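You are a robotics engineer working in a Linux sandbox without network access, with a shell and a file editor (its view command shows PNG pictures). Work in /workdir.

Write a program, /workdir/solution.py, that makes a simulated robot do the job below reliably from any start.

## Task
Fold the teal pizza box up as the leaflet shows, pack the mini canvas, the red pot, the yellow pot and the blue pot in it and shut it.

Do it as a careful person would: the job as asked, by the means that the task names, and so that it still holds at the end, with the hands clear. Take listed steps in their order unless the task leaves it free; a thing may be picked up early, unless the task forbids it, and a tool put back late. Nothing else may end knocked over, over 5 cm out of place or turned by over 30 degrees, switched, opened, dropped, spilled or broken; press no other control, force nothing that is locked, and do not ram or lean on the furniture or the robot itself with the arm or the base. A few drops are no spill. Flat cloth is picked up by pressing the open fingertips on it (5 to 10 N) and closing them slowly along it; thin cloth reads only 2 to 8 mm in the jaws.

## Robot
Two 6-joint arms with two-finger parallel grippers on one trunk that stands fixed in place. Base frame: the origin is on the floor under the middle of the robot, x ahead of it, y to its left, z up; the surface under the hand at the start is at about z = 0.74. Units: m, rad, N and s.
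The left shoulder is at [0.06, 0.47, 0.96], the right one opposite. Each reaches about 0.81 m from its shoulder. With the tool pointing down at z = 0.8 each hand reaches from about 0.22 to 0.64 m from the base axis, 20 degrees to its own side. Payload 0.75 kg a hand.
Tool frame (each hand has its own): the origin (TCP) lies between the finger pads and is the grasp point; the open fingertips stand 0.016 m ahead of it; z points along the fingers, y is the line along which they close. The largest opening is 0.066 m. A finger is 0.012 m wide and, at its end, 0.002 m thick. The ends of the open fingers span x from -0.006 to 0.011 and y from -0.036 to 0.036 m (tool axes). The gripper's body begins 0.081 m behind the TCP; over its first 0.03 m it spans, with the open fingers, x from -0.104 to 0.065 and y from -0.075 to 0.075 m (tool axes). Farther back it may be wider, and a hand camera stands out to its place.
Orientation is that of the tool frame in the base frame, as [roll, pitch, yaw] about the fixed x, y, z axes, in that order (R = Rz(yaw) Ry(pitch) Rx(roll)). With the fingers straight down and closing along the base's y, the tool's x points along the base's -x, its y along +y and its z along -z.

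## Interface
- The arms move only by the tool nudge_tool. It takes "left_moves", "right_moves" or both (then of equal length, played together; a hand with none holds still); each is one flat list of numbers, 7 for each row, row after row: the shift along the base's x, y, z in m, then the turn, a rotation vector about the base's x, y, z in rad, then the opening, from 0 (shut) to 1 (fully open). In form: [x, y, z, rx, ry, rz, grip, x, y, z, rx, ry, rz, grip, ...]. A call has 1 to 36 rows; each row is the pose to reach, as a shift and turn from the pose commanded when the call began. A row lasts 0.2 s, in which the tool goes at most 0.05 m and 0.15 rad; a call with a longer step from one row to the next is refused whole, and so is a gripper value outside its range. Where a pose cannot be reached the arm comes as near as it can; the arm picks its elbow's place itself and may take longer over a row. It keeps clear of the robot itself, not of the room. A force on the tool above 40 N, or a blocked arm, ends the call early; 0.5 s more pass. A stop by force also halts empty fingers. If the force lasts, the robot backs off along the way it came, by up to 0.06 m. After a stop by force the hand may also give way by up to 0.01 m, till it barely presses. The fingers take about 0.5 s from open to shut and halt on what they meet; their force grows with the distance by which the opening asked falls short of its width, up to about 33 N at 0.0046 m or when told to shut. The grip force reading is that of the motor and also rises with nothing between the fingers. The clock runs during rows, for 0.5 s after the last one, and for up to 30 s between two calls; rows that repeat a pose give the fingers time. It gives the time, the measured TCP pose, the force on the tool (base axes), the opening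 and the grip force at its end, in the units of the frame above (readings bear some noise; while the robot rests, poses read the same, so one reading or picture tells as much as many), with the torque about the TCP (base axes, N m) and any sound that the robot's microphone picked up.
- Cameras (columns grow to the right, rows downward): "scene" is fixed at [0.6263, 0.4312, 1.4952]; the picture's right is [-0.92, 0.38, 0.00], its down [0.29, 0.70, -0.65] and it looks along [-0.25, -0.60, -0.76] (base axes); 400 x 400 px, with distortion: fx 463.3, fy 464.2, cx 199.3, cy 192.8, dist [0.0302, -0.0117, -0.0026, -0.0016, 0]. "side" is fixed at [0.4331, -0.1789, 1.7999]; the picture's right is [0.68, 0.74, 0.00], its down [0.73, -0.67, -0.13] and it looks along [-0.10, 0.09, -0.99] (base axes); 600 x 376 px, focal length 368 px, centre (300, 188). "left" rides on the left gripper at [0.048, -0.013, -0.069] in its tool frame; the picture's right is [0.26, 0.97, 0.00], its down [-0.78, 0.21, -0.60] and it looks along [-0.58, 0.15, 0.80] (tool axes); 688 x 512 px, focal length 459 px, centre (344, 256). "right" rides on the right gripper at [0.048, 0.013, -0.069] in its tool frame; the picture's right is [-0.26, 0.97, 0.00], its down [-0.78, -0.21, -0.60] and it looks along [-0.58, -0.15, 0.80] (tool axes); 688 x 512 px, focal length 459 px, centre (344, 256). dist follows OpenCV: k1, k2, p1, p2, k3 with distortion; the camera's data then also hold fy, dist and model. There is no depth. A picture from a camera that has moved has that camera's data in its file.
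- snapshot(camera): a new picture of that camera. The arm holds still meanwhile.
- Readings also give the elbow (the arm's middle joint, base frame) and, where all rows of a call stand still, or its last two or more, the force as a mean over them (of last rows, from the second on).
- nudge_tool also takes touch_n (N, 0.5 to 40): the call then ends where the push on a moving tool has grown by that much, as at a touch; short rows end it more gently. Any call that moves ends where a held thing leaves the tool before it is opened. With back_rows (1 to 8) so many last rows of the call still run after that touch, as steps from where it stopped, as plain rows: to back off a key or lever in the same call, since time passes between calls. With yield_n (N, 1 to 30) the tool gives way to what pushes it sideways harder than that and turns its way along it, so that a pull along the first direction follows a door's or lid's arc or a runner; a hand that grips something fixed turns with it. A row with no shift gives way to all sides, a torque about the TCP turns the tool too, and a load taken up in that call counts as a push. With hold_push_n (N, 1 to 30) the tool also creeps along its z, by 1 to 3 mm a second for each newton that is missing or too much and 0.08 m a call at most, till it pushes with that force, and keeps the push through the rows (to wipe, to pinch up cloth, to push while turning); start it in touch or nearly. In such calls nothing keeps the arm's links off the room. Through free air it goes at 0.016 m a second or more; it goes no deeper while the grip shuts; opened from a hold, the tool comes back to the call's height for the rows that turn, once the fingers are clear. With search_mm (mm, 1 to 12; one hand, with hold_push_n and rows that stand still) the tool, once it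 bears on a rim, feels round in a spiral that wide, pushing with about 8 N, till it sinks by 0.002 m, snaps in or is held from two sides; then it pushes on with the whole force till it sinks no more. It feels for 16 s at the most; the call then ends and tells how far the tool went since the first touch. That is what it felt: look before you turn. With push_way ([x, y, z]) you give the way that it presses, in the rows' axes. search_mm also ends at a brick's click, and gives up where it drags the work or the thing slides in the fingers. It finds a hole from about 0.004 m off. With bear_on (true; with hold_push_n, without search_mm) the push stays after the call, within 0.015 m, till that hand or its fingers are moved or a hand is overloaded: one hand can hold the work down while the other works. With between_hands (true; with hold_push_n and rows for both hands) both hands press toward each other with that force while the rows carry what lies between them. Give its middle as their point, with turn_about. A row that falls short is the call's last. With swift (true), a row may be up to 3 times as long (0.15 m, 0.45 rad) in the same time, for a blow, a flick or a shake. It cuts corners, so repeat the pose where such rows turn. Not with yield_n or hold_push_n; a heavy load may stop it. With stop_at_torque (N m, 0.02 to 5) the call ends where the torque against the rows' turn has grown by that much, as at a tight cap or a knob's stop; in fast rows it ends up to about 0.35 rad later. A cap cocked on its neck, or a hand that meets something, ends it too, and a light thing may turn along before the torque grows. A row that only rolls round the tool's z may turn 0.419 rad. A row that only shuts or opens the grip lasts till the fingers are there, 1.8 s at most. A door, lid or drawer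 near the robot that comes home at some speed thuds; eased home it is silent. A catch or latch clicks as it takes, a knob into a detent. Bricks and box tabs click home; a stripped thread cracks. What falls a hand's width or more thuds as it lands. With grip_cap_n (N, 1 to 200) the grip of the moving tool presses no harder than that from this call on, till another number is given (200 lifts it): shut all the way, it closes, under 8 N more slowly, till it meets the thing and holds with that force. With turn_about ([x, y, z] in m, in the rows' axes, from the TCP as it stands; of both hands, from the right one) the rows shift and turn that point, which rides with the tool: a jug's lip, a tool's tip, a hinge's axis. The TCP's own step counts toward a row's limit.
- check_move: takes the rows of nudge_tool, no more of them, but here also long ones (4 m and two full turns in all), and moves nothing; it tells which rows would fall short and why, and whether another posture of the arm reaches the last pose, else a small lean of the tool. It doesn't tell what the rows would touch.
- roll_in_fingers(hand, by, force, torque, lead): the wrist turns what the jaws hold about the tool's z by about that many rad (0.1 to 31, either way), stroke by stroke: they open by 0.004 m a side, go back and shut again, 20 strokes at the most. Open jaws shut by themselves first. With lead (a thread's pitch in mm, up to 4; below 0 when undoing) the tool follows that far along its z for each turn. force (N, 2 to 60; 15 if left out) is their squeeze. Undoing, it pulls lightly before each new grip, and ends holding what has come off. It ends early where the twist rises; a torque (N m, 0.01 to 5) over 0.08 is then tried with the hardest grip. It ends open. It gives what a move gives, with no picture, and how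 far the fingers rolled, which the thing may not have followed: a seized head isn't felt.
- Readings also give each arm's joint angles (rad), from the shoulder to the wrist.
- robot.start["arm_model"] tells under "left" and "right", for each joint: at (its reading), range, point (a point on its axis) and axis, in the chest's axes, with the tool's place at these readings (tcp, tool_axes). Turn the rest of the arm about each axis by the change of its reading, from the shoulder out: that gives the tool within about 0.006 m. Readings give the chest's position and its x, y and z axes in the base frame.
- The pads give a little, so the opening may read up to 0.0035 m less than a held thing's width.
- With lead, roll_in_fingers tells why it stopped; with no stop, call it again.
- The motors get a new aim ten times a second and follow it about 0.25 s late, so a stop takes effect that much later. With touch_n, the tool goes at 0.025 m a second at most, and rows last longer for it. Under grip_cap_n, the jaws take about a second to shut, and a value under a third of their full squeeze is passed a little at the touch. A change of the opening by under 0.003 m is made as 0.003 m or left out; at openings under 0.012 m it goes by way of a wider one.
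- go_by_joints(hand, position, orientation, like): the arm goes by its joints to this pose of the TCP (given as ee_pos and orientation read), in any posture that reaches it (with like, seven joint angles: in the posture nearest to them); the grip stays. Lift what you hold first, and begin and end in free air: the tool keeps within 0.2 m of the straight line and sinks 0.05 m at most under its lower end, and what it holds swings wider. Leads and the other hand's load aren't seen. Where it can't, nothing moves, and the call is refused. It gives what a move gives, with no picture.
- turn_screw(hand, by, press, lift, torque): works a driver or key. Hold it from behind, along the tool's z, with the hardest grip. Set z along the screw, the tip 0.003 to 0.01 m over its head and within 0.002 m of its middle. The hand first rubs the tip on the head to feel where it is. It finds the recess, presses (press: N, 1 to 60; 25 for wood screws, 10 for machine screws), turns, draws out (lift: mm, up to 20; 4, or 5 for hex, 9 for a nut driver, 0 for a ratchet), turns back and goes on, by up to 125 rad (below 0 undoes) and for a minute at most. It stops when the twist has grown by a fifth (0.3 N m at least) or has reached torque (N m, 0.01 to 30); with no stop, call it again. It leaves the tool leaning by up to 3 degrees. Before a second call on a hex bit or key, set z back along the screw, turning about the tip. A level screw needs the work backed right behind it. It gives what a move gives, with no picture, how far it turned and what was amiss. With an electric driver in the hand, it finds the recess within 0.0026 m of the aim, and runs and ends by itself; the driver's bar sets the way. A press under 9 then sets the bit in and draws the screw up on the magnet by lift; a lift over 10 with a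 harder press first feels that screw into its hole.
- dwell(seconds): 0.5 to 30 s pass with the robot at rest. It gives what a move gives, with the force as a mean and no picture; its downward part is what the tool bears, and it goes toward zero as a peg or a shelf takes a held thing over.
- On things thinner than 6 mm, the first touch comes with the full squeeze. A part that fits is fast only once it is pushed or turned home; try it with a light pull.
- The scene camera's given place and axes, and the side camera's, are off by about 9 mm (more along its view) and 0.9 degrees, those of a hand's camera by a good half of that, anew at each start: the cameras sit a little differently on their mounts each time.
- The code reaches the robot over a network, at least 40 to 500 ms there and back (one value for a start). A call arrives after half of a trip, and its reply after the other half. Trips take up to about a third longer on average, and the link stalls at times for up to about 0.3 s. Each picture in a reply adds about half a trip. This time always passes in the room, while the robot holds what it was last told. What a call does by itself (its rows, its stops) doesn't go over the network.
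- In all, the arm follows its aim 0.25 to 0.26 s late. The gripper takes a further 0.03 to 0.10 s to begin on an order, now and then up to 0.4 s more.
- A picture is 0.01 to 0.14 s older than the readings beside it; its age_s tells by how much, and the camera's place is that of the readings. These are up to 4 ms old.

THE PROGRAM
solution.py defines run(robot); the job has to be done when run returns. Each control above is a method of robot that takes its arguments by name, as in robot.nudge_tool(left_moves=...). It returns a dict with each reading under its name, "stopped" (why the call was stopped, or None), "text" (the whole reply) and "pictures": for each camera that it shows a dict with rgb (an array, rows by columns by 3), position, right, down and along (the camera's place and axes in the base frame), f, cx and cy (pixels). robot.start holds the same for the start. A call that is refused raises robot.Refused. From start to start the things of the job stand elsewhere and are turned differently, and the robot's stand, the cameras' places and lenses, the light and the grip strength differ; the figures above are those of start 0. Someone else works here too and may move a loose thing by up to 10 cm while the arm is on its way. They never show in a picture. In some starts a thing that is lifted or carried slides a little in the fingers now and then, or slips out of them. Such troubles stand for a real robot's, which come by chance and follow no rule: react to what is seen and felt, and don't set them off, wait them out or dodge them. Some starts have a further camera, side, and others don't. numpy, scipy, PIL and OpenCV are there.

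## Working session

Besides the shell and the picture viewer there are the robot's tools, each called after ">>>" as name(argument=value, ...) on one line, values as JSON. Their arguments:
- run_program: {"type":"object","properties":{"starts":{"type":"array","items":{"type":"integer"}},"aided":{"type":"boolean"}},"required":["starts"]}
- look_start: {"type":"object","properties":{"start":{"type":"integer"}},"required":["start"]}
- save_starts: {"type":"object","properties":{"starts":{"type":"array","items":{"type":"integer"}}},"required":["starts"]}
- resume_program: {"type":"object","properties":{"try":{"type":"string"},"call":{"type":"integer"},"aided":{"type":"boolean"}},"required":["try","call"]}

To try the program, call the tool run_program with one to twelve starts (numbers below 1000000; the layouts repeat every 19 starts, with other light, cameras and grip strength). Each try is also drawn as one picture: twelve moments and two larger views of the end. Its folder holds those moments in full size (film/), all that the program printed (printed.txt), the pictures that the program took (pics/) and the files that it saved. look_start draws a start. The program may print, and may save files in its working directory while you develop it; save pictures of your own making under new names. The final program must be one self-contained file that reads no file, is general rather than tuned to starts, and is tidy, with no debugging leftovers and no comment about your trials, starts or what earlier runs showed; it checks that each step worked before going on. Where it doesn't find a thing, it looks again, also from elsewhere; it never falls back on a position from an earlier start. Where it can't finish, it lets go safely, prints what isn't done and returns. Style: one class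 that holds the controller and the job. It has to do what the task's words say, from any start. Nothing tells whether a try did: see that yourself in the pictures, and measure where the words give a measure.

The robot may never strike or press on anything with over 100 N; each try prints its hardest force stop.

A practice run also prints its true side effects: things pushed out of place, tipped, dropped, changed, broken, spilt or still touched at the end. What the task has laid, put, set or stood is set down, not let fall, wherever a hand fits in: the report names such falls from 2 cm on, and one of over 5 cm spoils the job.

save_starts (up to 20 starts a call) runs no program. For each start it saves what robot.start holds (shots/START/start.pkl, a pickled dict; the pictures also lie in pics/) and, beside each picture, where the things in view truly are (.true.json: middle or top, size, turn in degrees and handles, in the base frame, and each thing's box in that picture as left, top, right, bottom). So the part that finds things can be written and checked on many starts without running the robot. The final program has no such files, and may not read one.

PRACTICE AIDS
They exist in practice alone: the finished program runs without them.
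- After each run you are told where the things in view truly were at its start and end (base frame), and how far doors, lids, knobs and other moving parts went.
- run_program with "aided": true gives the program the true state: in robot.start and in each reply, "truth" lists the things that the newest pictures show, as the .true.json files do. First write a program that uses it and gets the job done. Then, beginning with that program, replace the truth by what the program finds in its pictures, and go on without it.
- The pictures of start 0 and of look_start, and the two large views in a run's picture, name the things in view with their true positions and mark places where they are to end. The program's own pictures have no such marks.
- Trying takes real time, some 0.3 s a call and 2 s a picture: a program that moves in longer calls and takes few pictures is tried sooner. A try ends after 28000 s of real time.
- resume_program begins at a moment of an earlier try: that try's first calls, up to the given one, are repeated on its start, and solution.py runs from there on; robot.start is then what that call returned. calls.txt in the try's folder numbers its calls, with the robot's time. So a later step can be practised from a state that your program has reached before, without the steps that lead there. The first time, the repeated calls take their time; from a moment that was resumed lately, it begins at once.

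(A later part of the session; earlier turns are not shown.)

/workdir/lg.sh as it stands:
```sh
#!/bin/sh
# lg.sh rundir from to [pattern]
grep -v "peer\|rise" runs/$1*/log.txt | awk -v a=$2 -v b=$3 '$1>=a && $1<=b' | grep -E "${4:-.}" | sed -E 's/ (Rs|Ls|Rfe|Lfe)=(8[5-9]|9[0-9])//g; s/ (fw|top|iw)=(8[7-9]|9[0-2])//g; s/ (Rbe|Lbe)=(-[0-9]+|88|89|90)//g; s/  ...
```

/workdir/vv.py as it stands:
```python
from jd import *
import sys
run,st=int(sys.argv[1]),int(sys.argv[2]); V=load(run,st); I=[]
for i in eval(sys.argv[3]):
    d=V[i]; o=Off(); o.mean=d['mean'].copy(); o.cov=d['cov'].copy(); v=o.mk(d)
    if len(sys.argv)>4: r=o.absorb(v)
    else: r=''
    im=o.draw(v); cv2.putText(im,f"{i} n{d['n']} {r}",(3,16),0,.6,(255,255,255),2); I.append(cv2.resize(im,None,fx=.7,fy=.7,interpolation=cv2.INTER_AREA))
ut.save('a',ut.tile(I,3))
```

```bash
cd /workdir; for s in 133 136 145 134 140 141; do echo == $s; grep "set_side\|hold:" runs/080_start$s/log.txt | head -12 | grep -v "hold.*o66.0/0 |.*fw" | sed -E 's/   m / /; s/ +/ /g; s/\[ /[/g; s/ o6[0-9.]+\/[0-9]+//g' | grep -A1 -B1 "pause" | cut -c1-170; done; cat src/b_ctrl.py | sed -n 1,243p
```

```text
== 133
261 set_side:1544 l[2 -172 5] e[2 0 -1] r[-25 23 25] e[-3 -2 4] | 407,-75,163 Rs=64 Ls=140 Lfe=-6 Lbe=-6
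262 pause:set_side | 407,-75,163 Rs=64 Ls=145 Lfe=-20 Lbe=-21
263 set_side:1547 l[3 -172 5] e[3 0 -1] r[-79 25 36] e[-1 0 1] | 405,-75,163 Rs=64 Ls=86 Lfe=-7 Lbe=-8
--
268 set_side:1544 l[1 -175 4] e[1 -3 -1] r[17 29 22] e[-4 4 2] | 425,-73,168 Rs=139 Ls=86 Rfe=-4 Lfe=-7 Lbe=-8
269 pause:set_side | 425,-73,168 Rs=142 Ls=86 Rfe=-13 Lfe=-7 Lbe=-8
270 set_side:1547 l[1 -176 4] e[1 -4 -2] r[78 25 35] e[0 0 0] | 425,-73,168 Rs=84 Ls=86 Lfe=-7 Lbe=-8
== 136
316 set_side:1544 l[0 -173 5] e[0 -1 0] r[-25 24 24] e[-3 -1 4] | 416,-57,165 Rs=66 Ls=140 Lfe=-5 Lbe=-6
317 pause:set_side | 416,-56,165 Rs=66 Ls=144 Lfe=-18 Lbe=-19
318 set_side:1547 l[0 -174 5] e[0 -2 0] r[-77 28 35] e[0 3 -1] | 415,-56,165 Rs=66 Ls=86 Lfe=-6 Lbe=-6
--
323 set_side:1544 l[-1 -176 5] e[-1 -4 0] r[16 28 24] e[-6 3 3] | 432,-54,170 Rs=139 Ls=85 Rfe=-4 Lfe=-6 Rbe=-4 Lbe=-6
324 pause:set_side | 432,-54,170 Rs=142 Ls=85 Rfe=-12 Lfe=-6 Rbe=-13 Lbe=-6
325 set_side:1547 l[-1 -177 5] e[-1 -5 0] r[78 25 32] e[0 0 -3] | 432,-54,170 Rs=84 Ls=85 Lfe=-6 Lbe=-6
== 145
335 set_side:1544 l[0 -172 6] e[0 0 0] r[-25 24 25] e[-4 -1 4] | 398,-73,165 Rs=66 Ls=139 Lfe=-5 Lbe=-5
336 pause:set_side | 397,-73,165 Rs=66 Ls=144 Lfe=-18 Lbe=-19
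337 set_side:1547 l[0 -173 6] e[0 -1 0] r[-78 27 35] e[0 2 0] | 396,-73,165 Rs=66 Ls=86 Lfe=-6 Lbe=-6
--
342 set_side:1544 l[-2 -175 6] e[-2 -3 1] r[20 27 22] e[-2 2 2] | 414,-71,170 Rs=138 Ls=85 Rfe=-4 Lfe=-6 Rbe=-4 Lbe=-6
343 pause:set_side | 414,-71,170 Rs=142 Ls=85 Rfe=-11 Lfe=-6 Rbe=-12 Lbe=-6
344 set_side:1547 l[-2 -176 6] e[-2 -4 1] r[79 25 36] e[1 0 1] | 414,-71,170 Rs=84 Ls=85 Lfe=-6 Lbe=-6
== 134
190 set_side:1544 l[2 -171 4] e[2 1 -1] r[-23 24 24] e[-2 -1 3] | 398,-65,166 Rs=65 Ls=139 Lfe=-5 Lbe=-6
191 pause:set_side | 398,-65,166 Rs=65 Ls=145 Lfe=-20 Lbe=-20
192 set_side:1547 l[2 -171 4] e[2 1 -1] r[-79 28 35] e[-1 3 0] | 398,-65,166 Rs=65 Ls=86 Lfe=-7 Lbe=-7
--
197 set_side:1544 l[1 -173 4] e[1 -1 -1] r[17 28 23] e[-5 3 3] | 413,-64,170 Rs=140 Ls=86 Rfe=-5 Lfe=-7 Rbe=-5 Lbe=-7
198 pause:set_side | 413,-64,170 Rs=144 Ls=86 Rfe=-18 Lfe=-7 Rbe=-18 Lbe=-7
199 set_side:1547 l[1 -173 4] e[1 -1 -1] r[78 25 34] e[1 0 -1] | 413,-64,170 Rs=86 Ls=86 Rfe=-6 Lfe=-7 Rbe=-6 Lbe=-7
== 140
333 set_side:1544 l[2 -173 6] e[2 -1 0] r[-20 23 21] e[2 -2 1] | 394,-60,162 Rs=66 Ls=137 Lfe=-2 Lbe=-2
334 pause:set_side | 394,-60,162 Rs=66 Ls=140 Lfe=-8 Lbe=-9
335 set_side:1547 l[2 -174 5] e[2 -2 0] r[-78 27 36] e[-1 2 1] | 391,-59,161 t2 Rs=66 Ls=83
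--
340 set_side:1544 l[0 -178 6] e[0 -6 1] r[15 26 25] e[-7 1 5] | 417,-58,169 Rs=141 Ls=83 Rfe=-7 Rbe=-7
341 pause:set_side | 418,-58,169 Rs=146 Ls=83 Rfe=-23 Rbe=-23
342 set_side:1547 l[0 -178 6] e[0 -6 0] r[80 25 34] e[2 0 -1] | 418,-58,169 Rs=86 Ls=83 Rfe=-9 Rbe=-9
== 141
238 set_side:1544 l[1 -170 5] e[1 2 -1] r[-26 23 27] e[-4 -2 6] | 401,-66,166 Rs=66 Ls=141 Lfe=-7 Lbe=-7
239 pause:set_side | 401,-66,166 Rs=66 Ls=148 Lfe=-26 Lbe=-27
240 set_side:1547 l[2 -169 6] e[2 3 0] r[-78 27 35] e[0 2 -1] | 400,-65,166 Rs=66 Ls=87 Lfe=-11 Lbe=-11
--
245 set_side:1544 l[1 -171 5] e[1 1 0] r[18 28 26] e[-4 3 5] | 411,-64,169 Rs=140 Ls=87 Rfe=-6 Lfe=-11 Lbe=-11
246 pause:set_side | 411,-64,169 Rs=146 Ls=87 Rfe=-21 Lfe=-11 Lbe=-11
247 set_side:1547 l[1 -171 5] e[1 1 0] r[79 25 36] e[1 0 1] | 411,-64,169 Rs=86 Ls=87 Rfe=-8 Lfe=-11 Lbe=-11


class PizzaBoxJob:
    """The controller of the two arms, their eyes and the job."""

    def __init__(self, robot):
        self.robot = robot
        self.reading = robot.start
        self.sounds = ''
        self.mean = np.zeros(STATE_SIZE)
        self.cov = np.zeros((STATE_SIZE, STATE_SIZE))
        for camera, place in ERRORS.items():
            arm = [0.03] * 6 + [3] * 3 + [5] * 3 + [0.5] * 3
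            self.assume(place, 0, arm if camera in SIDE else [9, 9, 16, 0.9, 0.9, 0.9])
        self.frame = np.eye(4)
        self.arms = {hand: SimpleNamespace(opening=OPEN, busy=False, unload=None, sighted=False, backdrop=-1.0)
                     for hand in SIDE}
        for hand in SIDE:
            self.lose_track(hand)
        self.places, self.first_places, self.outlooks = {}, [], cycle(OUTLOOKS)
        self.suspicions, self.last_eye, self.front_x = [], None, 0
        self.obstacles = self.walls = np.zeros((0, 3))

    # --------------------------------------------------------------------------- controller

    def call(self, control, **arguments):
        """Use one of the robot's controls and keep its readings and sounds."""
        try:
            reply = getattr(self.robot, control)(**arguments)
        except self.robot.Refused as refusal:
            raise Setback(f'{control} was refused: {refusal}') from None
        if 'left_ee_pos' in reply:
            self.reading = reply
        self.sounds += ' '.join(re.findall(r'heard:.*', reply['text']))
        return reply

    def joints(self, hand):
        return np.delete(self.reading[f'{hand}_joint angles'], 2)

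    def width(self, hand):
        return self.reading[f'{hand}_opening'] * 1000

    def squeeze(self, hand):
        return self.reading[f'{hand}_finger_force']

    def tcp(self, hand, joints, states):
        """Where the TCP truly is at these joint readings."""
        errors = states[..., ERRORS[hand]]
        return shift(errors[..., 6:9]) @ arm_frames(hand, joints + errors[..., :6])[-1]

    def tip(self, hand):
        """Where the tip frame is now."""
        return self.tcp(hand, self.joints(hand), self.mean) @ TIP

    def goal(self, hand):
        """Where the tip frame was last sent."""
        return self.tcp(hand, self.arms[hand].joints, self.mean) @ TIP

    def posture(self, hand, pose, margin=0.0):
        """The joint readings that bring the tip frame to a pose, or None."""
        errors = self.mean[ERRORS[hand]]
        joints = arm_joints(hand, shift(-errors[6:9]) @ pose @ np.linalg.inv(TIP))
        if joints is None:
            return None
        joints = joints - errors[:6]
        inside = (joints > JOINT_LOW + margin).all() and (joints < JOINT_HIGH - margin).all()
        return joints if inside else None

    def reaches(self, hand, *poses):
        return all(self.posture(hand, pose, 0.04) is not None for pose in poses)

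    def need_posture(self, hand, pose):
        joints = self.posture(hand, pose)
        if joints is None:
            raise Setback(f'the {hand} hand does not reach {pose[:3, 3].round()}')
        return joints

    def unloaded(self, hand, joints):
        """The command under which the joints rest at these readings."""
        return arm_frames(hand, joints + joint_lag(hand, joints)[0])[-1]

    def lose_track(self, hand):
        """Carry on from the readings: at the start and after any stop the command isn't known."""
        arm = self.arms[hand]
        arm.joints = self.joints(hand)
        arm.sent = self.unloaded(hand, arm.joints)
        arm.sense, arm.bias, arm.wrench = np.zeros((3, 6))
        arm.adrift = True

    def anchor(self, hand):
        """In free air, set the command outright so that it is known again."""
        arm = self.arms[hand]
        tcp = self.unloaded(hand, arm.joints)
        self.call('go_by_joints', hand=hand, position=(tcp[:3, 3] / 1000).tolist(),
                  orientation=Rotation.from_matrix(tcp[:3, :3]).as_euler('xyz').tolist(),
                  like=np.insert(arm.joints, 2, 0).tolist())
        arm.sent, arm.adrift = tcp, False
        arm.sense, arm.bias = np.zeros((2, 6))

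    def command(self, hand, joints, opening, wrench):
        """The row that takes the soft joints to these readings, against friction and load."""
        arm = self.arms[hand]
        travel = joints - arm.joints
        sense = np.clip(arm.sense + travel / 0.001, -1, 1)
        arm.bias = arm.bias * np.exp(-abs(travel) / 0.05) * (sense * arm.sense > 0)
        arm.joints, arm.sense, arm.opening, arm.wrench = joints, sense, opening, wrench
        lag, friction = joint_lag(hand, joints, wrench)
        return arm_frames(hand, joints + lag + friction * sense + arm.bias)[-1], opening

    def send(self, rows, loaded=False, **options):
        """Play rows of (TCP command, opening). Only a loaded hand minds a slip from its grip."""
        count = len(next(iter(rows.values())))
        done = restarts = 0
        while done < count:
            batch, ends = self.batch({hand: rows[hand][done:] for hand in rows})
            moves = {}
            for hand, part in batch.items():
                steps = [(*difference(self.arms[hand].sent, pose), opening) for pose, opening in part]
                moves[f'{hand}_moves'] = np.ravel(
                    [(*offset / 1000, *np.radians(turn), np.clip(opening / OPEN, 0, 1))
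                     for offset, turn, opening in steps]).tolist()
            reply = self.call('nudge_tool', **moves, **options)
            stopped = reply['stopped'] or ' '.join(re.findall(r'.*out of reach.*', reply['text']))
            if not stopped:
                for hand, part in batch.items():
                    self.arms[hand].sent = part[-1][0]
                done += ends[-1]
            elif 'held thing' in stopped and not loaded and restarts < 8:
                for hand, arm in self.arms.items():
                    wanted, arm.sent, arm.adrift = arm.sent, self.unloaded(hand, self.joints(hand)), True
                    if hand not in rows:
                        self.send({hand: [(wanted, arm.opening)]})
                row = re.search(r'row (\d+)', stopped)
                done += max(ends[min(int(row.group(1)), len(ends)) - 1] - 1, 0) if row else 0
                restarts += 1
            else:
                for hand in SIDE:
                    self.lose_track(hand)
                raise Setback(stopped)

    def batch(self, rows):
        """As many of the rows as go in one call, long steps split; and how many each completes."""
        batch, ends = {hand: [] for hand in rows}, []
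        last = {hand: self.arms[hand].sent for hand in rows}
        for done, row in enumerate(zip(*rows.values())):
            steps = [difference(last[hand], pose) for hand, (pose, _) in zip(rows, row)]
            parts = int(max(max(length(offset) / 48, length(turn) / 8.4) for offset, turn in steps)) + 1
            for hand, (pose, opening) in zip(rows, row):
                batch[hand] += [(between(last[hand], pose, k / parts), opening) for k in range(1, parts + 1)]
                last[hand] = pose
            ends += [done] * (parts - 1) + [done + 1]
            if len(ends) >= 36:
                break
        return {hand: part[:36] for hand, part in batch.items()}, ends[:36]

    def move_both(self, ways, step=25, turn=6, wait=0, **options):
        """Take hands through their aims together, along straight lines, so far in each row."""
        tracks = {hand: [] for hand in ways}
        last = {hand: Aim(self.goal(hand), self.arms[hand].opening, self.arms[hand].wrench) for hand in ways}
        for aims in zip(*ways.values()):
            aims = {hand: aim if aim.opening is not None else aim._replace(opening=last[hand].opening)
                    for hand, aim in zip(ways, aims)}
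            count = 1
            for hand, aim in aims.items():
                offset, twist = difference(last[hand].pose, aim.pose)
                count = max(count, length(offset) / step, length(twist) / turn,
                            abs(aim.opening - last[hand].opening) / 23,
                            length(aim.wrench[:3] - last[hand].wrench[:3]) / 3)
            count = int(np.ceil(count - 1e-6))
            for hand, aim in aims.items():
                start = last[hand]
                for part in np.arange(1, count + 1) / count:
                    tracks[hand].append((self.need_posture(hand, between(start.pose, aim.pose, part)),
                                         start.opening + (aim.opening - start.opening) * part,
                                         start.wrench + (aim.wrench - start.wrench) * part))
            last = aims
        self.send({hand: [self.command(hand, *point) for point in track + track[-1:] * wait]
                   for hand, track in tracks.items()}, **options)

    def move(self, hand, *aims, **options):
        self.move_both({hand: aims}, **options)

    def glide(self, hand, aim):
        """Go to an aim through free air, turning each joint evenly; over the box if it is in the way."""
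        arm = self.arms[hand]
        if arm.adrift:
            self.anchor(hand)
        opening = arm.opening if aim.opening is None else aim.opening
        ends = self.goal(hand), aim.pose
        box, tracks = self.box_points(), []
        for height in (0, 130, 200, 270, 340):
            lifted = [self.posture(hand, shift((TABLE + height - pose[2, 3]) * Z) @ pose)
                      for pose in ends if pose[2, 3] < TABLE + height]
            stops = [arm.joints, *(joints for joints in lifted if joints is not None), self.need_posture(hand, aim.pose)]
            track = np.vstack([np.linspace(start, end, int(abs(end - start).max() / 0.1) + 2)[1:]
                               for start, end in zip(stops, stops[1:])])
            seen = carry(np.linalg.inv(self.tcp(hand, track, self.mean) @ TIP), box)
            tracks.append((within_hand(seen, OPEN, 18).sum(), track))
        track = min(tracks, key=lambda option: option[0])[1]
        self.send({hand: [self.command(hand, joints, opening, aim.wrench) for joints in track]})

    def settle(self, *hands):
        """Make up what the joints still lack to their goal."""
        rows = {}
        for hand in hands:
            arm = self.arms[hand]
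            if length(difference(self.tip(hand), self.goal(hand))[0]) > 1.2:
                lack = arm.joints - self.joints(hand)
                far, behind = abs(lack) > 0.0015, lack * arm.sense > 0.9 * abs(lack)
                arm.bias = np.where(far, np.where(behind, arm.bias + lack, 0), arm.bias)
                arm.sense = np.where(far, np.sign(lack), arm.sense)
                rows[hand] = [self.command(hand, arm.joints, arm.opening, arm.wrench)]
        if rows:
            self.send(rows)

    def rise(self, hand, height, opening=None, **options):
        """Ease off and go straight up, till the tips are at least so high over the table."""
        pose = self.goal(hand)
        self.move(hand, Aim(shift(4 * Z) @ pose, opening),
                  Aim(shift(max(TABLE + height - pose[2, 3], 4) * Z) @ pose), **options)

    def pause(self, seconds):
        self.call('dwell', seconds=seconds)

    def at(self, point, turn, opening=None, force=(0, 0, 0), torque=(0, 0, 0)):
        """An aim that is given in the working frame."""
        axes = self.frame[:3, :3]
        return Aim(self.frame @ shift(point) @ turn, opening, np.r_[axes @ force, axes @ torque])

    def finger_at(self, point, turn, toward, opening, grip=None, **load):
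        """An aim that puts the end of one finger, the one lying that way, on a point."""
        offset = np.sign(turn[:3, 1] @ toward) * turn[:3, 1] * opening / 2
        return self.at(point - offset, turn, opening if grip is None else grip, **load)

    def leaning(self, hand, points, look, limit=40):
        """The most upright turn of the tool with which the tips reach all these points, or None."""
        behind = bearing(SHOULDER[hand] - np.mean(points, 0))
        for lean in range(0, limit + 1, 5):
            turn = tool(look, lean, behind)
            if self.reaches(hand, *(shift(points) @ turn)):
                return turn
        return None
```

```bash
cd /workdir; for s in 133 136 145 134 140 141 135 137 138 139 146; do echo -n "$s: "; python - <<E
import re
L=open('runs/080_start$s/log.txt').read().split('\n')
i=[k for k,l in enumerate(L) if 'pause:set_side' in l]
out=[]
h=[k for k,l in enumerate(L[:i[0]]) if ' m hold' in l][-1]
v=[l for l in L[:h] if ' v ' in l][-1]
print(re.search(r'e\(.*?\)',v).group(0),'hold',L[h].split('|')[1].split()[0],end=' | ')
for k in i[:2]:
    print(L[k].split('|')[1].split()[0], re.findall(r'[RL]s=1\d\d',L[k]), '->',L[k+1].split('|')[1].split()[0],end=' | ')
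print()
E
done; head -c 1500 runs/080_start133/calls.txt | tail -c 700; ls runs/080_start133
```

```text
133: e(-1,2,0.7,t0) hold 409,-76,164 | 407,-75,163 ['Ls=145'] -> 405,-75,163 | 425,-73,168 ['Rs=142'] -> 425,-73,168 | 
136: e(-4,-1,-0.4,t-0) hold 417,-57,166 | 416,-56,165 ['Ls=144'] -> 415,-56,165 | 432,-54,170 ['Rs=142'] -> 432,-54,170 | 
145: e(4,4,0.8,t-0) hold 401,-74,166 | 397,-73,165 ['Ls=144'] -> 396,-73,165 | 414,-71,170 ['Rs=142'] -> 414,-71,170 | 
134: e(-5,-0,-0.1,t-0) hold 401,-65,167 | 398,-65,166 ['Ls=145'] -> 398,-65,166 | 413,-64,170 ['Rs=144'] -> 413,-64,170 | 
140: e(1,-1,0.3,t0) hold 402,-62,164 | 394,-60,162 ['Ls=140'] -> 391,-59,161 | 418,-58,169 ['Rs=146'] -> 418,-58,169 | 
141: e(5,-1,-0.2,t0) hold 401,-66,166 | 401,-66,166 ['Ls=148'] -> 400,-65,166 | 411,-64,169 ['Rs=146'] -> 411,-64,169 | 
135: e(-2,-4,-1.0,t0) hold 407,-65,168 | 404,-64,167 ['Ls=145'] -> 403,-64,167 | 414,-63,170 ['Rs=148'] -> 414,-63,170 | 
137: e(-4,0,0.2,t0) hold 408,-81,171 | 407,-81,171 ['Ls=146'] -> 406,-81,171 | 407,-81,171 ['Rs=149'] -> 407,-81,171 | 
138: e(0,-1,0.5,t-0) hold 398,-82,166 | 395,-82,166 ['Ls=145'] -> 395,-82,166 | 410,-80,170 ['Rs=146'] -> 410,-80,170 | 
139: e(-3,-5,-1.3,t0) hold 415,-63,166 | 412,-62,165 ['Ls=145'] -> 412,-62,165 | 422,-62,168 ['Rs=149'] -> 422,-62,168 | 
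146: e(-3,-0,-0.8,t0) hold 413,-69,166 | 410,-68,165 ['Ls=145'] -> 409,-68,164 | 422,-67,168 ['Rs=146'] -> 422,-67,168 | 
_tool
41 66.9 s snapshot
42 68.7 s nudge_tool
43 72.7 s nudge_tool
44 76.1 s nudge_tool
45 77.0 s nudge_tool
46 77.2 s snapshot
47 81.5 s nudge_tool
48 82.4 s nudge_tool
49 82.6 s snapshot
50 86.6 s nudge_tool
51 87.5 s nudge_tool
52 87.8 s snapshot
53 90.0 s nudge_tool
54 90.9 s nudge_tool
55 91.1 s snapshot
56 95.0 s nudge_tool
57 96.0 s nudge_tool
58 96.2 s snapshot
59 102.4 s nudge_tool
60 103.3 s nudge_tool
61 103.5 s snapshot
62 111.6 s nudge_tool
63 112.6 s nudge_tool
64 112.8 s snapshot
65 117.3 s nudge_tool
66 118.3 s nudge_tool
67 118.6 s snapshot
68 121.7 s nudge_tool
69 122.7 s nudge_tool
70 122.9 s snapshot
71 128.0 s nudge_tool
72 128.9 s nudge_tool
73 129.1 s snapshot
74 130.5calls.txt
film
film.png
log.txt
pics
printed.txt
solution.py
states.pkl
views.pkl
```

```bash
cd /workdir; W=190 ./lg.sh 080_start137 418 475 | grep -v "glide\|settle" | cut -c1-190; cat src/d_look.py
```

```text
418 carry_box:1787 l[4 -88 17] e[4 0 -5] o8.6/21 | 391,-4,165 t14 top=83 iw=98 lid=2
424 v 52 scene 271 e(-6,-1,-1.3,t-0) top+6 iw-7
424 v 52 right 173 e(-5,-2,-0.8,t-1) top+6 iw-7
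426 take_panel:1824 l[7 -86 16] e[7 2 -6] o8.6/21 r[113 237 108] e[-3 1 1] o65.9/0 | 387,-5,165 t13 top=83 iw=98 lid=2
428 clamp:1412 l[7 -86 16] e[7 2 -6] o8.6/21 r[115 235 106] e[-1 -1 0] o2.2/32 | 387,-5,164 t13 top=83 iw=98 lid=-2
429 swing:1834 l[6 -87 18] e[7 1 -4] o8.6/21 r[72 230 115] e[1 0 0] o2.2/32 | 386,-4,163 t13 top=83 iw=98 Rw=146 flap=-39
430 pause:swing | 386,-4,163 t12 top=83 iw=98 Rw=147 flap=-39
431 swing:1837 l[6 -87 19] e[6 2 -3] o8.6/22 r[90 222 124] e[1 0 -1] o1.8/32 | 386,-4,163 t12 top=83 iw=98 Rw=92 flap=-20
432 swing:1838 l[7 -86 19] e[7 2 -3] o8.6/21 r[90 222 125] e[0 0 0] o33.8/0 | 386,-4,163 t12 top=83 iw=98 Rw=87 flap=-20
433 swing:1839 l[7 -86 19] e[7 2 -3] o8.6/20 r[85 253 199] e[-1 0 -1] o33.8/0 | 386,-5,163 t12 top=83 iw=98 Rw=87 flap=-20
435 take_panel:1824 l[7 -86 19] e[7 2 -3] o8.6/21 r[-96 238 109] e[0 -1 4] o65.9/0 | 386,-5,164 t13 top=83 iw=98 flap=-20
437 clamp:1412 l[7 -85 19] e[7 3 -3] o8.6/22 r[-94 238 101] e[2 -1 -4] o1.8/32 | 386,-5,164 t13 top=83 iw=98 flap=-20
438 swing:1834 l[8 -85 19] e[8 3 -3] o8.6/21 r[-57 237 110] e[-6 5 -4] o2.5/31 | 389,-6,166 t13 top=83 iw=98 lid=-5 Lw=143 flap=-34
439 pause:swing | 389,-6,166 t14 top=83 iw=98 lid=-6 Lw=144 flap=-34
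440 swing:1837 l[8 -85 20] e[8 4 -2] o8.6/21 r[-73 225 125] e[-2 1 0] o1.8/32 | 389,-6,166 t13 top=83 iw=98 lid=-2 Lw=91 flap=-20
441 swing:1838 l[7 -84 20] e[7 4 -2] o8.6/21 r[-72 224 125] e[-1 0 0] o33.8/0 | 389,-6,166 t13 top=83 iw=98 lid=-2 Lw=85 flap=-20
442 swing:1839 l[7 -84 20] e[7 4 -2] o8.6/21 r[-70 256 196] e[-2 1 -2] o33.8/0 | 389,-6,166 t13 top=83 iw=98 lid=-2 Lw=85 flap=-20
448 v 54 scene 240 e(-4,-0,-1.7,t-1) top+6 iw-7
448 v 54 right 128 e(-4,0,-1.7,t-1) top+6 iw-7
448 STEP 10 folding the wings t=910 wall=1545 cpu=21 | 388,-7,166 t13 Lbe=86 top=83 iw=98 flap=-20 e(-4,0,-1.7,t-1) top+6 iw-7
449 carry_box:1787 l[3 -89 17] e[3 -1 -5] o8.6/21 | 394,-7,166 Lbe=86 top=83 iw=98 bw=34
455 v 56 scene 229 e(-1,-1,-3.9,t-0) top+6 iw-7
455 v 56 right 0 e(-1,-1,-3.9,t-0) top+6 iw-7
461 v 58 right 46 e(-5,-3,0.4,t0) top+6 iw-7
461 v 58 right 0 e(-6,-58,0.3,t0) top+6 iw-7
461 v 58 right 0 e(-11,-118,30.3,t0) top+6 iw-7
461 v 58 right 0 e(-6,-63,-17.7,t0) top+6 iw-7
461 SETBACK the box is not to be seen ['fold_flap:1889', 'watch_lid:1818', 'track_box:1085'] | 394,-7,166 Lbe=86 top=83 iw=98 Rw=87
462 <lambda>:1978 l[3 -89 17] e[3 -1 -5] o8.6/21 r[91 87 218] e[0 1 -1] o65.9/0 | 394,-7,166 Lbe=86 top=83 iw=98 Rw=87
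463 <lambda>:1979 l[3 -89 17] e[3 -1 -5] o8.6/21 r[92 86 263] e[1 -1 -1] o65.9/0 | 394,-7,166 Lbe=86 top=83 iw=98 bw=34
466 <lambda>:1977 l[2 -87 18] e[2 1 -4] o8.6/21 | 395,-9,166 top=83 iw=98 lid=-2 Rw=87 flap=-20
467 <lambda>:1978 l[1 -86 18] e[-1 1 0] o24.1/0 | 395,-9,166 top=82 iw=97 lid=-2 Rw=87 flap=-20
468 <lambda>:1979 l[2 -88 61] e[1 -1 -3] o24.1/0 | 395,-9,166 top=82 iw=97 lid=-2 Rw=87 flap=-20
    # --------------------------------------------------------------------------- looking

    def park(self, hand):
        """Take a hand up and aside, where it is out of the other's way."""
        box, place = self.box_points(), REST[hand].copy()
        place[2] = box[length((box - place)[:, :2]) < 170, 2].max(initial=place[2] - 70) + 70
        if length(self.goal(hand)[:3, 3] - place) > 20:
            self.rise(hand, 90)
            self.glide(hand, Aim(shift(place) @ tool(20 * SIDE[hand])))

    def make_room(self, hand, point):
        """Park the other hand if it is idle and near a point that this hand is to go to."""
        other = OTHER[hand]
        if not self.arms[other].busy and length(self.goal(other)[:2, 3] - point[:2]) < 300:
            self.park(other)

    def peer(self, hand, target, look, height, lean=0, roll=0):
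        """Take a picture of a point over the open fingers, from as near this pose as is safe."""
        target = np.asarray(target, float)
        point = target + height * (Z - heading(look) * np.tan(np.radians(SIGHT + lean)))
        for _ in range(30):
            pose = shift(point) @ spin(heading(look), roll) @ tool(look, lean, look + 180)
            if inside(AIRSPACE, point) and self.reaches(hand, pose):
                break
            point = point + 0.05 * (REST[hand] - point) * (1, 1, 0)
            sight = target - point
            if length(sight[:2]) > 30:
                look = bearing(sight)
            lean = np.clip(np.degrees(np.arctan2(length(sight[:2]), height)) - SIGHT, -20, 30)
        self.make_room(hand, point)
        self.glide(hand, Aim(pose, OPEN))
        self.move(hand, Aim(pose))
        return self.view(hand)

    def in_room(self, x, y, z=0):
        """A point of the box frame."""
        return carry(box_pose(self.mean), (x, y, z))

    def box_place(self):
        return self.mean[PLACE]

    def box_points(self):
        return on_panels(panel_poses(self.mean), DOTS.panel, DOTS.points)

    def blank_middle(self):
        """Middle of the part of the blank that doesn't lie under the robot's beam."""
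        points = self.box_points()
        return points[points[:, 0] > min(230, points[:, 0].max() - 50)].mean(0)

    def find_blank(self):
        """Find the blank in the fixed camera's picture and make sure of it from close by."""
        for hand in SIDE:
            self.park(hand)
        views = [self.view(camera, self.robot.start) for camera in SIDE] + [self.view('scene')]
        for hand, looks in (('right', (40, -20)), ('left', (-50, -10)), ('right', (-70, 100))):
            places = self.search_box(views, (400, -100, 0), (200, 240, 176))
            self.suppose_box(places[0])
            near = [self.peer(hand, self.blank_middle(), look, 190) for look in looks]
            for view in near:
                self.absorb_fingers(view)
            views += near
            if self.choose_place(self.search_box(views, (400, -100, 0), (200, 240, 176)), near):
                return
        raise Setback('the blank is not to be seen')

    def track_box(self, *views):
        """Update the state from these pictures; search round about if the box has moved far.

        Crease angles that are suspected besides the expected ones are tried too.
        """
        guesses = [partial(self.expect, angles, 7) for angles in [{}] + self.suspicions]
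        if self.choose(guesses, views, 25):
            self.suspicions = []
            return
        sights = [(hand, look) for hand, look in (('right', 30), ('left', -50)) if not self.arms[hand].busy]
        for hand, _ in sights:
            self.park(hand)
        scene = self.view('scene')
        views = [self.peer(hand, self.in_room(0, 0), look, 220) for hand, look in sights]
        if not (self.choose(guesses, views, 50 * len(views)) or self.choose_place(
                self.search_box([scene, *views], self.box_place(), (120, 120, 48)), views)):
            raise Setback('the box is not to be seen')
        self.suspicions = []

    def calibrate(self, hand):
        """Look at the flat blank in many postures, to learn the errors of an arm and its camera."""
        side = SIDE[hand]
        for x, y, look, height, lean, roll in (
                (0, 0, 50, 190, 0, 0), (0, 0, 60, 100, 0, 0), (60, 0, 0, 130, -15, 15),
                (-60, 0, 90, 130, 15, -15), (0, 0, 130, 150, 0, 0), (0, 50, -30, 150, 0, 0),
                (0, 0, -90, 120, -10, 0), (0, 0, 50, 60, 25, 0)):
            target = self.in_room(x, (y + 30) * side + 20)
            view = self.peer(hand, target, look * side, height, lean, roll)
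            self.absorb_fingers(view)
            self.absorb(view)

    def survey(self, name):
        """Search the table for a thing, and note the other things that show on the way."""
        sightings = []
        for hand, x, y, look in islice(self.outlooks, len(OUTLOOKS)):
            view = self.peer(hand, (x, y, TABLE), look, 210)
            finds = {other: self.spot(view, other) for other in THINGS if other not in self.places}
            self.places.update({other: pose for other, (score, pose) in finds.items() if score > 1})
            if name in self.places:
                return
            sightings.append(finds[name])
        if not self.confirm(name, max(sightings, key=lambda sighting: sighting[0])[1][:3, 3]):
            raise Setback(f'the {name} is not to be seen')

    def confirm(self, name, point, hand=None):
        """Look for a thing from close by and note its pose. Tells whether it is near that point."""
        for turn in (0, -50, -100):
            eye = hand or min(SIDE, key=lambda side: length(SHOULDER[side] - point))
            look = np.clip(bearing(point - SHOULDER[eye]), -90, 20) + turn
            score, pose = self.spot(self.peer(eye, point, look, 100), name, point)
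            if score > 1 and length(pose[:3, 3] - point) < 25:
                self.places[name], self.last_eye = pose, eye
                return True
            if score > 1:
                point = pose[:3, 3]
            elif turn:
                break
        return False

    def locate(self, name, hand=None):
        """Find out exactly where a thing lies now."""
        for _ in range(3):
            if name not in self.places:
                self.survey(name)
            if self.confirm(name, self.places.pop(name)[:3, 3], hand):
                return
        raise Setback(f'the {name} is not to be seen from close by')
```

```bash
cd /workdir; cat src/c_see.py | sed -n 1,215p; python vv.py 80 137 "[54,55,56,57,58]"; W=150 ./lg.sh 080_start137 475 600 "SETB|STEP| v "
```

```text
    # --------------------------------------------------------------------------- the filter

    def assume(self, place, value, spread):
        """Replace what is known of a part of the state."""
        index = np.atleast_1d(np.arange(STATE_SIZE)[place])
        self.cov[index, :] = self.cov[:, index] = 0
        self.mean[index] = value
        self.cov[index, index] = np.square(spread)

    def disturb(self, distance, turn):
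        """Allow for the box having slid on the table."""
        self.cov[PLACE, PLACE] += np.square([distance, distance, turn])

    def expect(self, angles, spread):
        for name, angle in angles.items():
            self.assume(CREASE[name], angle, spread)

    def angle(self, name):
        return self.mean[CREASE[name]]

    def doubt(self, name):
        return np.sqrt(self.cov[CREASE[name], CREASE[name]])

    def view(self, camera, reply=None):
        """A picture, with its teal parts and the parts that the hand's own fingers leave free."""
        picture = (reply or self.call('snapshot', camera=camera))['pictures'][camera]
        view = SimpleNamespace(camera=camera, picture=picture, teal=tealness(picture['rgb']),
                               card=tealness(picture['rgb'], 4))
        if camera in SIDE:
            view.joints, view.opening = self.joints(camera), self.width(camera)
        self.mask_robot(view)
        return view

    def mask_robot(self, view):
        """Mark the pixels that the robot's beam and the camera's own hand leave free."""
        view.free = np.zeros(view.teal.shape, np.float32)
        view.free[2:-2, 2:-2] = 1
        for face in BEAM:
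            cv2.fillPoly(view.free, [np.int32(np.clip(self.pixels(view, face), -9000, 9000))], 0)
        if view.camera in SIDE:
            errors = np.sqrt(np.diag(self.cov)[ERRORS[view.camera]][9:12])
            for side in (-1, 1):
                outline = finger_outline(view.opening, side)
                outline[[0, 4]] += (outline[[0, 4]] - outline[[1, 3]]) * 0.4
                pixels = np.int32(project(view.picture, carry(self.tip_in_camera(view, self.mean), outline)))
                cv2.fillConvexPoly(view.free, cv2.convexHull(pixels), 0)
                cv2.polylines(view.free, [pixels], False, 0, int(14 + 12 * errors.min()))

    def tip_in_camera(self, view, states):
        mount = CAMERA_MOUNT[view.camera] @ rigid(states[..., ERRORS[view.camera]][..., 9:])
        return np.linalg.inv(mount) @ TIP

    def camera_pose(self, view, states):
        errors = states[..., ERRORS[view.camera]]
        if view.camera in SIDE:
            return (self.tcp(view.camera, view.joints, states) @ rigid(states[..., JITTER])
                    @ CAMERA_MOUNT[view.camera] @ rigid(errors[..., 9:]))
        picture, given = view.picture, np.eye(4)
        given[:3] = np.c_[picture['right'], picture['down'], picture['along'], picture['position'] * 1000]
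        return given @ rigid(errors)

    def pixels(self, view, points):
        """Where points of the room show in a picture."""
        return project(view.picture, carry(np.linalg.inv(self.camera_pose(view, self.mean)), points))

    def panels_in_camera(self, view, states):
        return np.linalg.inv(self.camera_pose(view, states))[..., None, :, :] @ panel_poses(states)

    def evidence(self, view):
        """For each pixel, how much it speaks for card (1) or against it (-1)."""
        dark = view.picture['rgb'].max(-1) < 60
        against = np.where(view.teal < -0.06, 1.0, np.where(dark, 0.1, 0.4))
        return np.float32(np.where(view.teal > 0.1, 1.0, -against) * view.free)

    def silhouettes(self, view, states, shrink):
        """The box as the picture would show it in each of these states, drawn small."""
        poses = self.panels_in_camera(view, states)
        rings = [np.int32(np.clip(project(view.picture, carry(poses[:, k], ring)), -4000, 4000) * 16 / shrink - 6)
                 for k, ring in enumerate(RINGS)]
        for outlines in zip(*rings):
            drawing = np.zeros(np.array(view.teal.shape) // shrink, np.uint8)
            for outline in outlines:
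                cv2.fillPoly(drawing, [outline], 1, shift=4)
            yield drawing

    def visible_edges(self, view, state):
        """Pairs of points along the edges where card should show against something else."""
        poses = self.panels_in_camera(view, state)
        eye = np.linalg.inv(poses)[EDGES.panel, :3, 3]
        points = EDGES.points + np.sign(eye[:, 2:]) * HALF_CARD * Z
        sight = (eye - points) / length(eye - points)[:, None]
        probe = np.maximum(length(eye - points) * 2.5 / view.picture['f'], 1)[:, None] * EDGES.normals
        inside, outside = (first_face(poses, np.zeros(3), on_panels(poses, EDGES.panel, points + probe * k))
                           for k in (-1, 1))
        cut_shows = EDGES.cut & ((sight * EDGES.normals).sum(1) * 2 * HALF_CARD > length(probe))
        seen = on_panels(poses, EDGES.panel, points)
        keep = ((abs(inside - 1) < 0.01) & (abs(sight[:, 2]) > 0.25) & (seen[:, 2] > 40)
                & (np.isinf(outside) | cut_shows & (outside > 1.02))
                & (sample(view.free, project(view.picture, seen)) > 0.99))
        along = np.cross(Z, EDGES.normals) * np.sign(eye[:, 2:])
        return EDGES.panel[keep], np.stack([points, points + along])[:, keep]

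    def edge_offsets(self, view, pixels, normals, radius, card):
        """How far along each normal the nearest strong end of the teal lies, and how strong it is."""
        offsets = np.arange(-np.ceil(radius.max()) - 3, np.ceil(radius.max()) + 4)
        line = pixels[:, None] + normals[:, None] * offsets[:, None]
        teal = sample(view.card, line)
        inner, outer = teal[:, :-4], teal[:, 4:]
        strength = np.clip((inner - outer) / 0.3, 0, None) * (inner > 0.08) * (outer < 0.08)
        if card:
            free = sample(view.free, line)
            strength *= free[:, :-4] * free[:, 4:] * np.clip(0.3 - outer / 0.06, 0.3, 1)
        drop = np.maximum(teal[:, 1:-3] - teal[:, 3:-1], 0)
        offsets = offsets[2:-2]
        score = np.minimum(strength, 1) * drop * np.exp(-np.square(offsets / radius[:, None]))
        best = np.clip((score * (abs(offsets) <= radius[:, None])).argmax(1), 1, len(offsets) - 2)
        rows, near = np.arange(len(pixels))[:, None], best[:, None] + (-1, 0, 1)
        weights = np.square(drop[rows, near]) + 1e-9
        found = (offsets[near] * weights).sum(1) / weights.sum(1)
        return found, np.minimum(strength[rows[:, 0], best], 1) * (abs(found) <= radius)

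    def root(self):
        """Matrix that turns independent unit errors into errors of the state."""
        values, vectors = np.linalg.eigh(self.cov)
        return (vectors * np.sqrt(np.abs(values)))[:, values > 1e-10]

    def fit_edges(self, view, edges_of, root, guess, card=True):
        """Fit edges of the model to a picture. Gives the state, its covariance and the match."""
        radius = None
        for _ in range(9):
            state = self.mean + root @ guess
            place, noise = edges_of(state)
            if len(noise) < 12:
                return None
            ends = project(view.picture, place(state))
            normals = (ends[1] - ends[0])[:, ::-1] * (-1, 1)
            normals /= length(normals)[:, None] + 1e-9
            moved = project(view.picture, place(state + 0.01 * root.T))[:, 0]
            slopes = ((moved - ends[0]) * normals).sum(-1).T / 0.01
            radius = (min(2.5 * np.percentile(length(slopes), 90), 20 if card else 70)
                      if radius is None else radius * 0.7)
            reach = np.clip(3 * length(slopes), 4, max(radius, 4))
            found, strength = self.edge_offsets(view, ends[0], normals, reach, card)
            target = found + slopes @ guess
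            for scale in (1, 0.5, 0.3):
                miss = target - slopes @ guess
                weights = strength / (1 + np.square(miss / (reach * scale))) ** 2 / np.square(noise)
                information = np.eye(len(guess)) + slopes.T @ (slopes * weights[:, None])
                guess = np.linalg.solve(information, slopes.T @ (weights * target))
        matched = (strength > 0.15) & (abs(target - slopes @ guess) < 2.5)
        return SimpleNamespace(mean=self.mean + root @ guess, cov=root @ np.linalg.solve(information, root.T),
                               matched=matched.sum(), share=matched.mean(), surprise=length(guess))

    def fit_outline(self, view, root):
        """Search the likely states for one whose silhouette covers the teal of the picture."""
        def dots(states):
            seen = on_panels(self.panels_in_camera(view, states), DOTS.panel, DOTS.points)
            return project(view.picture, seen)

        pixels = dots(self.mean)
        shown = sample(view.free, pixels) > 0
        slopes = (dots(self.mean + 0.01 * root.T) - pixels)[:, shown].reshape(root.shape[1], -1) / 0.01
        ways, sizes, _ = np.linalg.svd(slopes / np.sqrt(shown.sum() + 1), full_matrices=False)
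        ways = ways[:, sizes > 1.5]
        if not ways.size:
            return np.zeros(root.shape[1])
        shrink = 4 if view.camera in SIDE else 2
        evidence = cv2.resize(self.evidence(view), np.flip(view.teal.shape) // shrink, interpolation=cv2.INTER_AREA)
        random = np.random.default_rng(0)
        centre, spread = np.zeros(ways.shape[1]), np.eye(ways.shape[1]) * 1.5
        for _ in range(9):
            trials = np.vstack([centre, random.multivariate_normal(centre, spread, 160)])
            drawings = self.silhouettes(view, self.mean + trials @ (root @ ways).T, shrink)
            scores = np.array([np.vdot(evidence, drawing) for drawing in drawings]) - 6 * length(trials) ** 2
            best = trials[np.argsort(-scores)[:20]]
            spread = 0.15 * spread + 0.85 * (best - centre).T @ (best - centre) / len(best)
            centre = best.mean(0)
        return ways @ centre

    def absorb(self, view):
        """Update the state from the box's edges in a picture. Gives how well they fitted."""
        def edges_of(state):
            panels, ends = self.visible_edges(view, state)

            def place(states):
                return on_panels(self.panels_in_camera(view, states)[..., None, :, :, :], panels, ends)
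            return place, np.hypot(1.5 * view.picture['f'] / length(place(state)[0]), 1.5)

        self.assume(JITTER, 0, [0.7] * 3 + [0.2] * 3)
        root = self.root()
        fits = [self.fit_edges(view, edges_of, root, guess)
                for guess in (np.zeros(root.shape[1]), self.fit_outline(view, root))]
        fit = max(filter(None, fits), key=lambda fit: fit.matched - fit.surprise ** 2 / 2, default=None)
        fitted = fit is not None and fit.matched >= 20 and fit.share > 0.5
        if fitted:
            self.mean, self.cov = fit.mean, fit.cov
        self.assume(JITTER, 0, 0)
        return fit.matched * fit.share if fitted else 0

    def absorb_fingers(self, view):
        """Learn how the camera sits from the open fingers, once card has shown all round them."""
        arm = self.arms[view.camera]
        if arm.sighted or view.opening < OPEN - 1:
            return
        arm.backdrop = np.maximum(arm.backdrop, view.teal)
        ends = []
        for side in (-1, 1):
            corners = finger_outline(view.opening, side)
            for start, end, reach in ((1, 0, 0.5), (2, 3, 1), (3, 4, 0.5)):
                way = corners[end] - corners[start]
                points = corners[start] + np.linspace(0.1, 0.9, 10)[:, None] * way * reach
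                ends.append([points, points + way / length(way) * side * (start - end)])
        ends = np.concatenate(ends, 1)

476 v 60 right 137 e(-3,-4,-0.4,t0) top+7 iw-6
476 v 60 left 76 e(-3,-3,-0.4,t-0) top+7 iw-6
488 v 62 scene 228 e(-1,-1,-4.3,t-0) top+6 iw-7
488 v 62 right 0 e(-1,-1,-4.3,t-0) top+6 iw-7
494 v 64 right 37 e(-3,-2,0.7,t-0) top+6 iw-7
494 v 64 right 0 e(-8,-58,-0.0,t0) top+6 iw-7
494 v 64 right 0 e(-8,-108,24.0,t0) top+6 iw-7
494 v 64 right 0 e(-23,-73,-24.0,t0) top+6 iw-7
494 SETBACK the box is not to be seen ['fold_flap:1889', 'watch_lid:1818', 'track_box:1085'] | 393,-7,165 Lbe=86 top=83 iw=97 Rw=87
509 v 66 right 129 e(-3,-3,-0.0,t-0) top+6 iw-6
509 v 66 left 54 e(-3,-3,-0.0,t-0) top+6 iw-6
521 v 68 scene 222 e(-0,-1,-4.7,t-0) top+6 iw-7
521 v 68 right 0 e(-0,-1,-4.7,t-0) top+6 iw-7
527 v 70 right 40 e(-3,-2,0.8,t-0) top+6 iw-7
527 v 70 right 0 e(-7,-54,-0.0,t0) top+6 iw-7
527 v 70 right 0 e(-7,-104,24.0,t0) top+6 iw-7
527 v 70 right 0 e(-22,-74,-24.0,t0) top+6 iw-7
527 SETBACK the box is not to be seen ['fold_flap:1889', 'watch_lid:1818', 'track_box:1085'] | 392,-6,165 Lbe=86 top=83 iw=97 Rw=87
```

View /workdir/v/a.png

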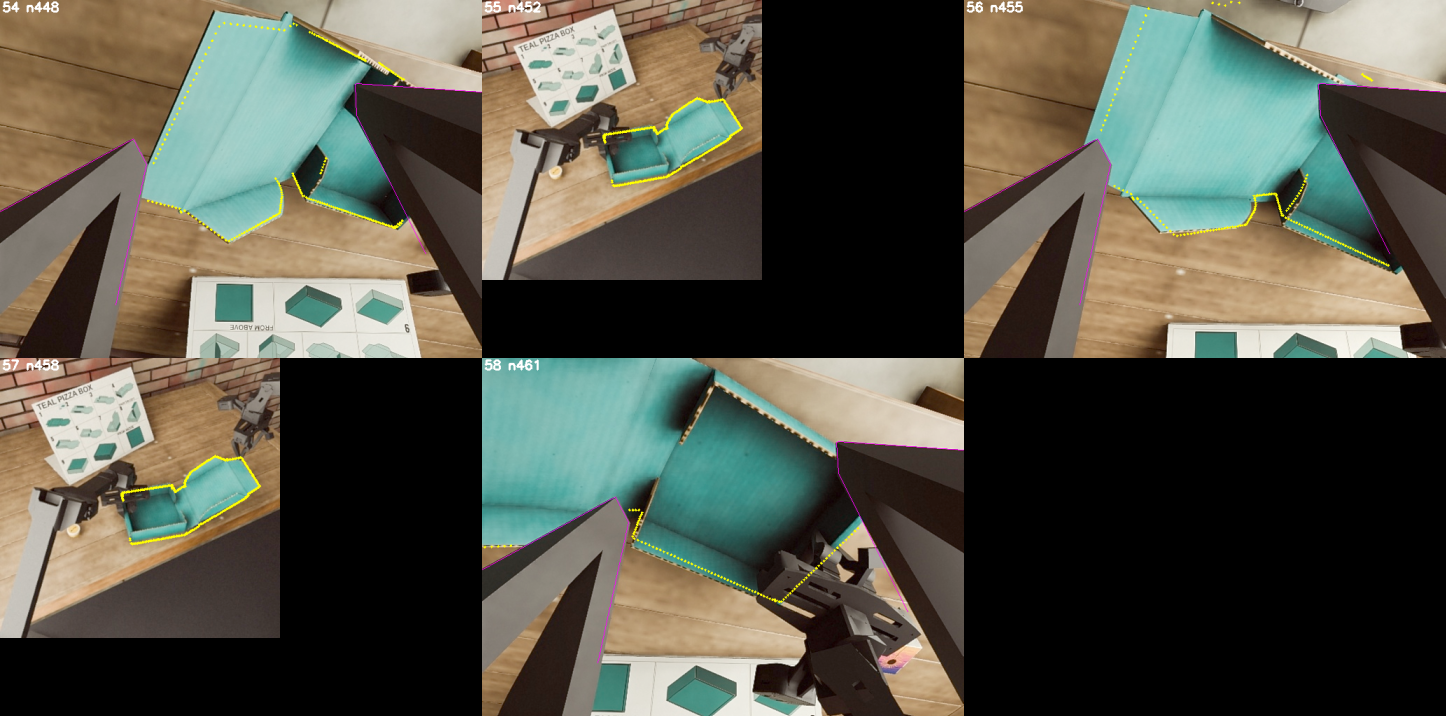

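```bash
cd /workdir; sed -n '/def search_box/,/def spot/p' src/c_see.py; for s in 134 135 138 139 140 141 146; do echo -n "$s: "; grep -A1 " v .* scene" runs/080_start$s/log.txt | awk '$1>300' | sed -E 's/^[0-9]+ +v [0-9]+ //; s/ (top|iw)[+-][0-9]+//g' | grep -v "^--" | tr '\n' ';' | sed 's/scene/S/g; s/right/R/g; s/,t-*0//g' | cut -c1-420; echo; done
```

```text
    def search_box(self, views, centre, spans):
        """The likeliest places and turns of the box, folded as it is believed to be."""
        state = self.mean.copy()
        state[BOX] = 0
        dots = on_panels(panel_poses(state), DOTS.panel, DOTS.points)[::2]
        maps = [cv2.GaussianBlur(self.evidence(view), (0, 0), 3) for view in views]

        def ranked(middle, reach, steps):
            axes = (mid + np.arange(-span, span + 1, step) for mid, span, step in zip(middle, reach, steps))
            grid = np.stack(np.meshgrid(*axes), -1).reshape(-1, 3)
            scores = []
            for part in np.array_split(grid, len(grid) // 500 + 1):
                points = carry(laid(part), dots)
                scores += list(sum(sample(evidence, self.pixels(view, points)).mean(1)
                                   for view, evidence in zip(views, maps)))
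            return grid[np.argsort(scores)[::-1]]

        places, rest = [], ranked(centre, spans, (20, 20, 8))
        while len(rest) and len(places) < 4:
            places.append(ranked(rest[0], (20, 20, 8), (5, 5, 2))[0])
            rest = rest[abs(wrap(rest[:, 2] - rest[0, 2])) > 28]
        return places

    def suppose_box(self, place):
        self.assume(BOX, (place[0], place[1], TABLE, 0, 0, place[2]), (25, 25, 0.3, 0.05, 0.05, 6))

    def choose(self, guesses, views, least):
        """Adopt the guess that fits the pictures best, if those of the hands fit so well at least."""
        before, outcomes = (self.mean, self.cov), []
        for guess in guesses:
            self.mean, self.cov = before[0].copy(), before[1].copy()
            guess()
            fits = [self.absorb(view) * (view.camera in SIDE) for view in views]
            outcomes.append((sum(fits), self.mean, self.cov))
        fit, *after = max(outcomes, key=lambda outcome: outcome[0])
        self.mean, self.cov = after if fit > least else before
        return fit > least

    def choose_place(self, places, views):
        return self.choose([partial(self.suppose_box, place) for place in places], views, 40 * len(views))

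    def spot(self, view, name, near=None):
134: S 91 e(6,8,-1.5);R 161 e(-7,-2,0.1,t1);S 0 e(-13,-7,1.1);R 142 e(-10,-5,0.9);S 70 e(-9,-6,-0.2,t-2);R 130 e(-8,-2,0.6,t-1);S 104 e(-7,-2,0.6,t-1);R 107 e(-8,-2,0.6,t-1) flap-4;S 117 e(-6,-2,1.6,t-1);R 173 e(-6,-2,1.5,t-1);S 98 e(-16,-2,2.3);R 115 e(-12,-4,0.7);

135: S 114 e(7,5,-0.0,t1) ;R 161 e(-4,-5,-1.0,t1) ;S 194 e(-6,-8,-0.3) ;R 165 e(-4,-6,-0.4) ;S 210 e(-2,-6,-1.2) ;R 181 e(-2,-7,-0.7) ;S 203 e(-1,-5,-1.8) ;R 103 e(-1,-5,-1.8) ;S 215 e(-2,-8,-1.1) ;R 168 e(-2,-8,-0.9) ;

138: S 111 e(13,8,1.1,t2) ;R 131 e(-0,-2,0.8) ;S 172 e(-1,-4,1.8) ;R 125 e(-1,-3,1.5) ;S 157 e(-2,-5,0.3,t1) ;R 95 e(-1,-4,0.3) ;S 131 e(3,-2,0.3,t1) flap-23;R 93 e(2,-3,0.3,t1) flap-4;S 189 e(-2,-5,0.7) flap-4;R 142 e(-1,-4,0.7) ;

139: S 60 e(9,8,0.9,t1) ;R 157 e(-3,-8,-1.4,t2) ;S 0 e(-6,-7,-1.0) ;R 164 e(-5,-6,-1.1) ;S 87 e(-7,-10,-1.0) ;R 122 e(-5,-6,-1.0) ;S 131 e(0,-5,-1.0) ;R 117 e(-1,-5,-1.1) flap+4;S 0 e(-9,-4,-1.0) flap+4;R 88 e(-6,-10,-0.6) ;

140: S 203 e(11,7,0.4,t2);R 152 e(0,-4,-0.1,t2);S 114 e(-4,-3,0.2);R 171 e(-3,-3,0.1);S 106 e(-0,-4,0.1,t1);R 127 e(-1,-3,0.7);S 80 e(1,-2,-0.3,t1) flap-21;R 72 e(1,-3,-0.4,t1) flap-9;S 133 e(0,-6,-0.1) flap-9;R 109 e(1,-3,0.2) flap-8;

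141: S 162 e(14,6,1.3,t3) ;R 130 e(1,-2,-0.0,t1) ;S 162 e(-3,-2,0.9) ;R 183 e(0,-2,0.2) ;S 139 e(0,-0,0.9,t2) ;R 189 e(1,-0,0.2,t-1) ;S 138 e(1,1,0.2) flap+6;R 127 e(1,0,0.2) flap+6;S 200 e(5,-3,-1.3) flap+6;R 110 e(4,-3,-1.0) flap+6;

146: S 119 e(12,9,-0.7,t2) ;R 131 e(-3,-3,-0.2,t1) ;S 220 e(-6,-4,0.5) ;R 176 e(-6,-3,0.2) ;S 192 e(-5,-3,-0.1,t-1) ;R 199 e(-5,-1,-0.0,t-1) ;S 205 e(-4,-1,-0.0,t1) flap-4;R 142 e(-4,-2,-0.1,t1) ;S 250 e(-5,-3,-0.2) ;R 133 e(-5,-2,-0.3) ;
```

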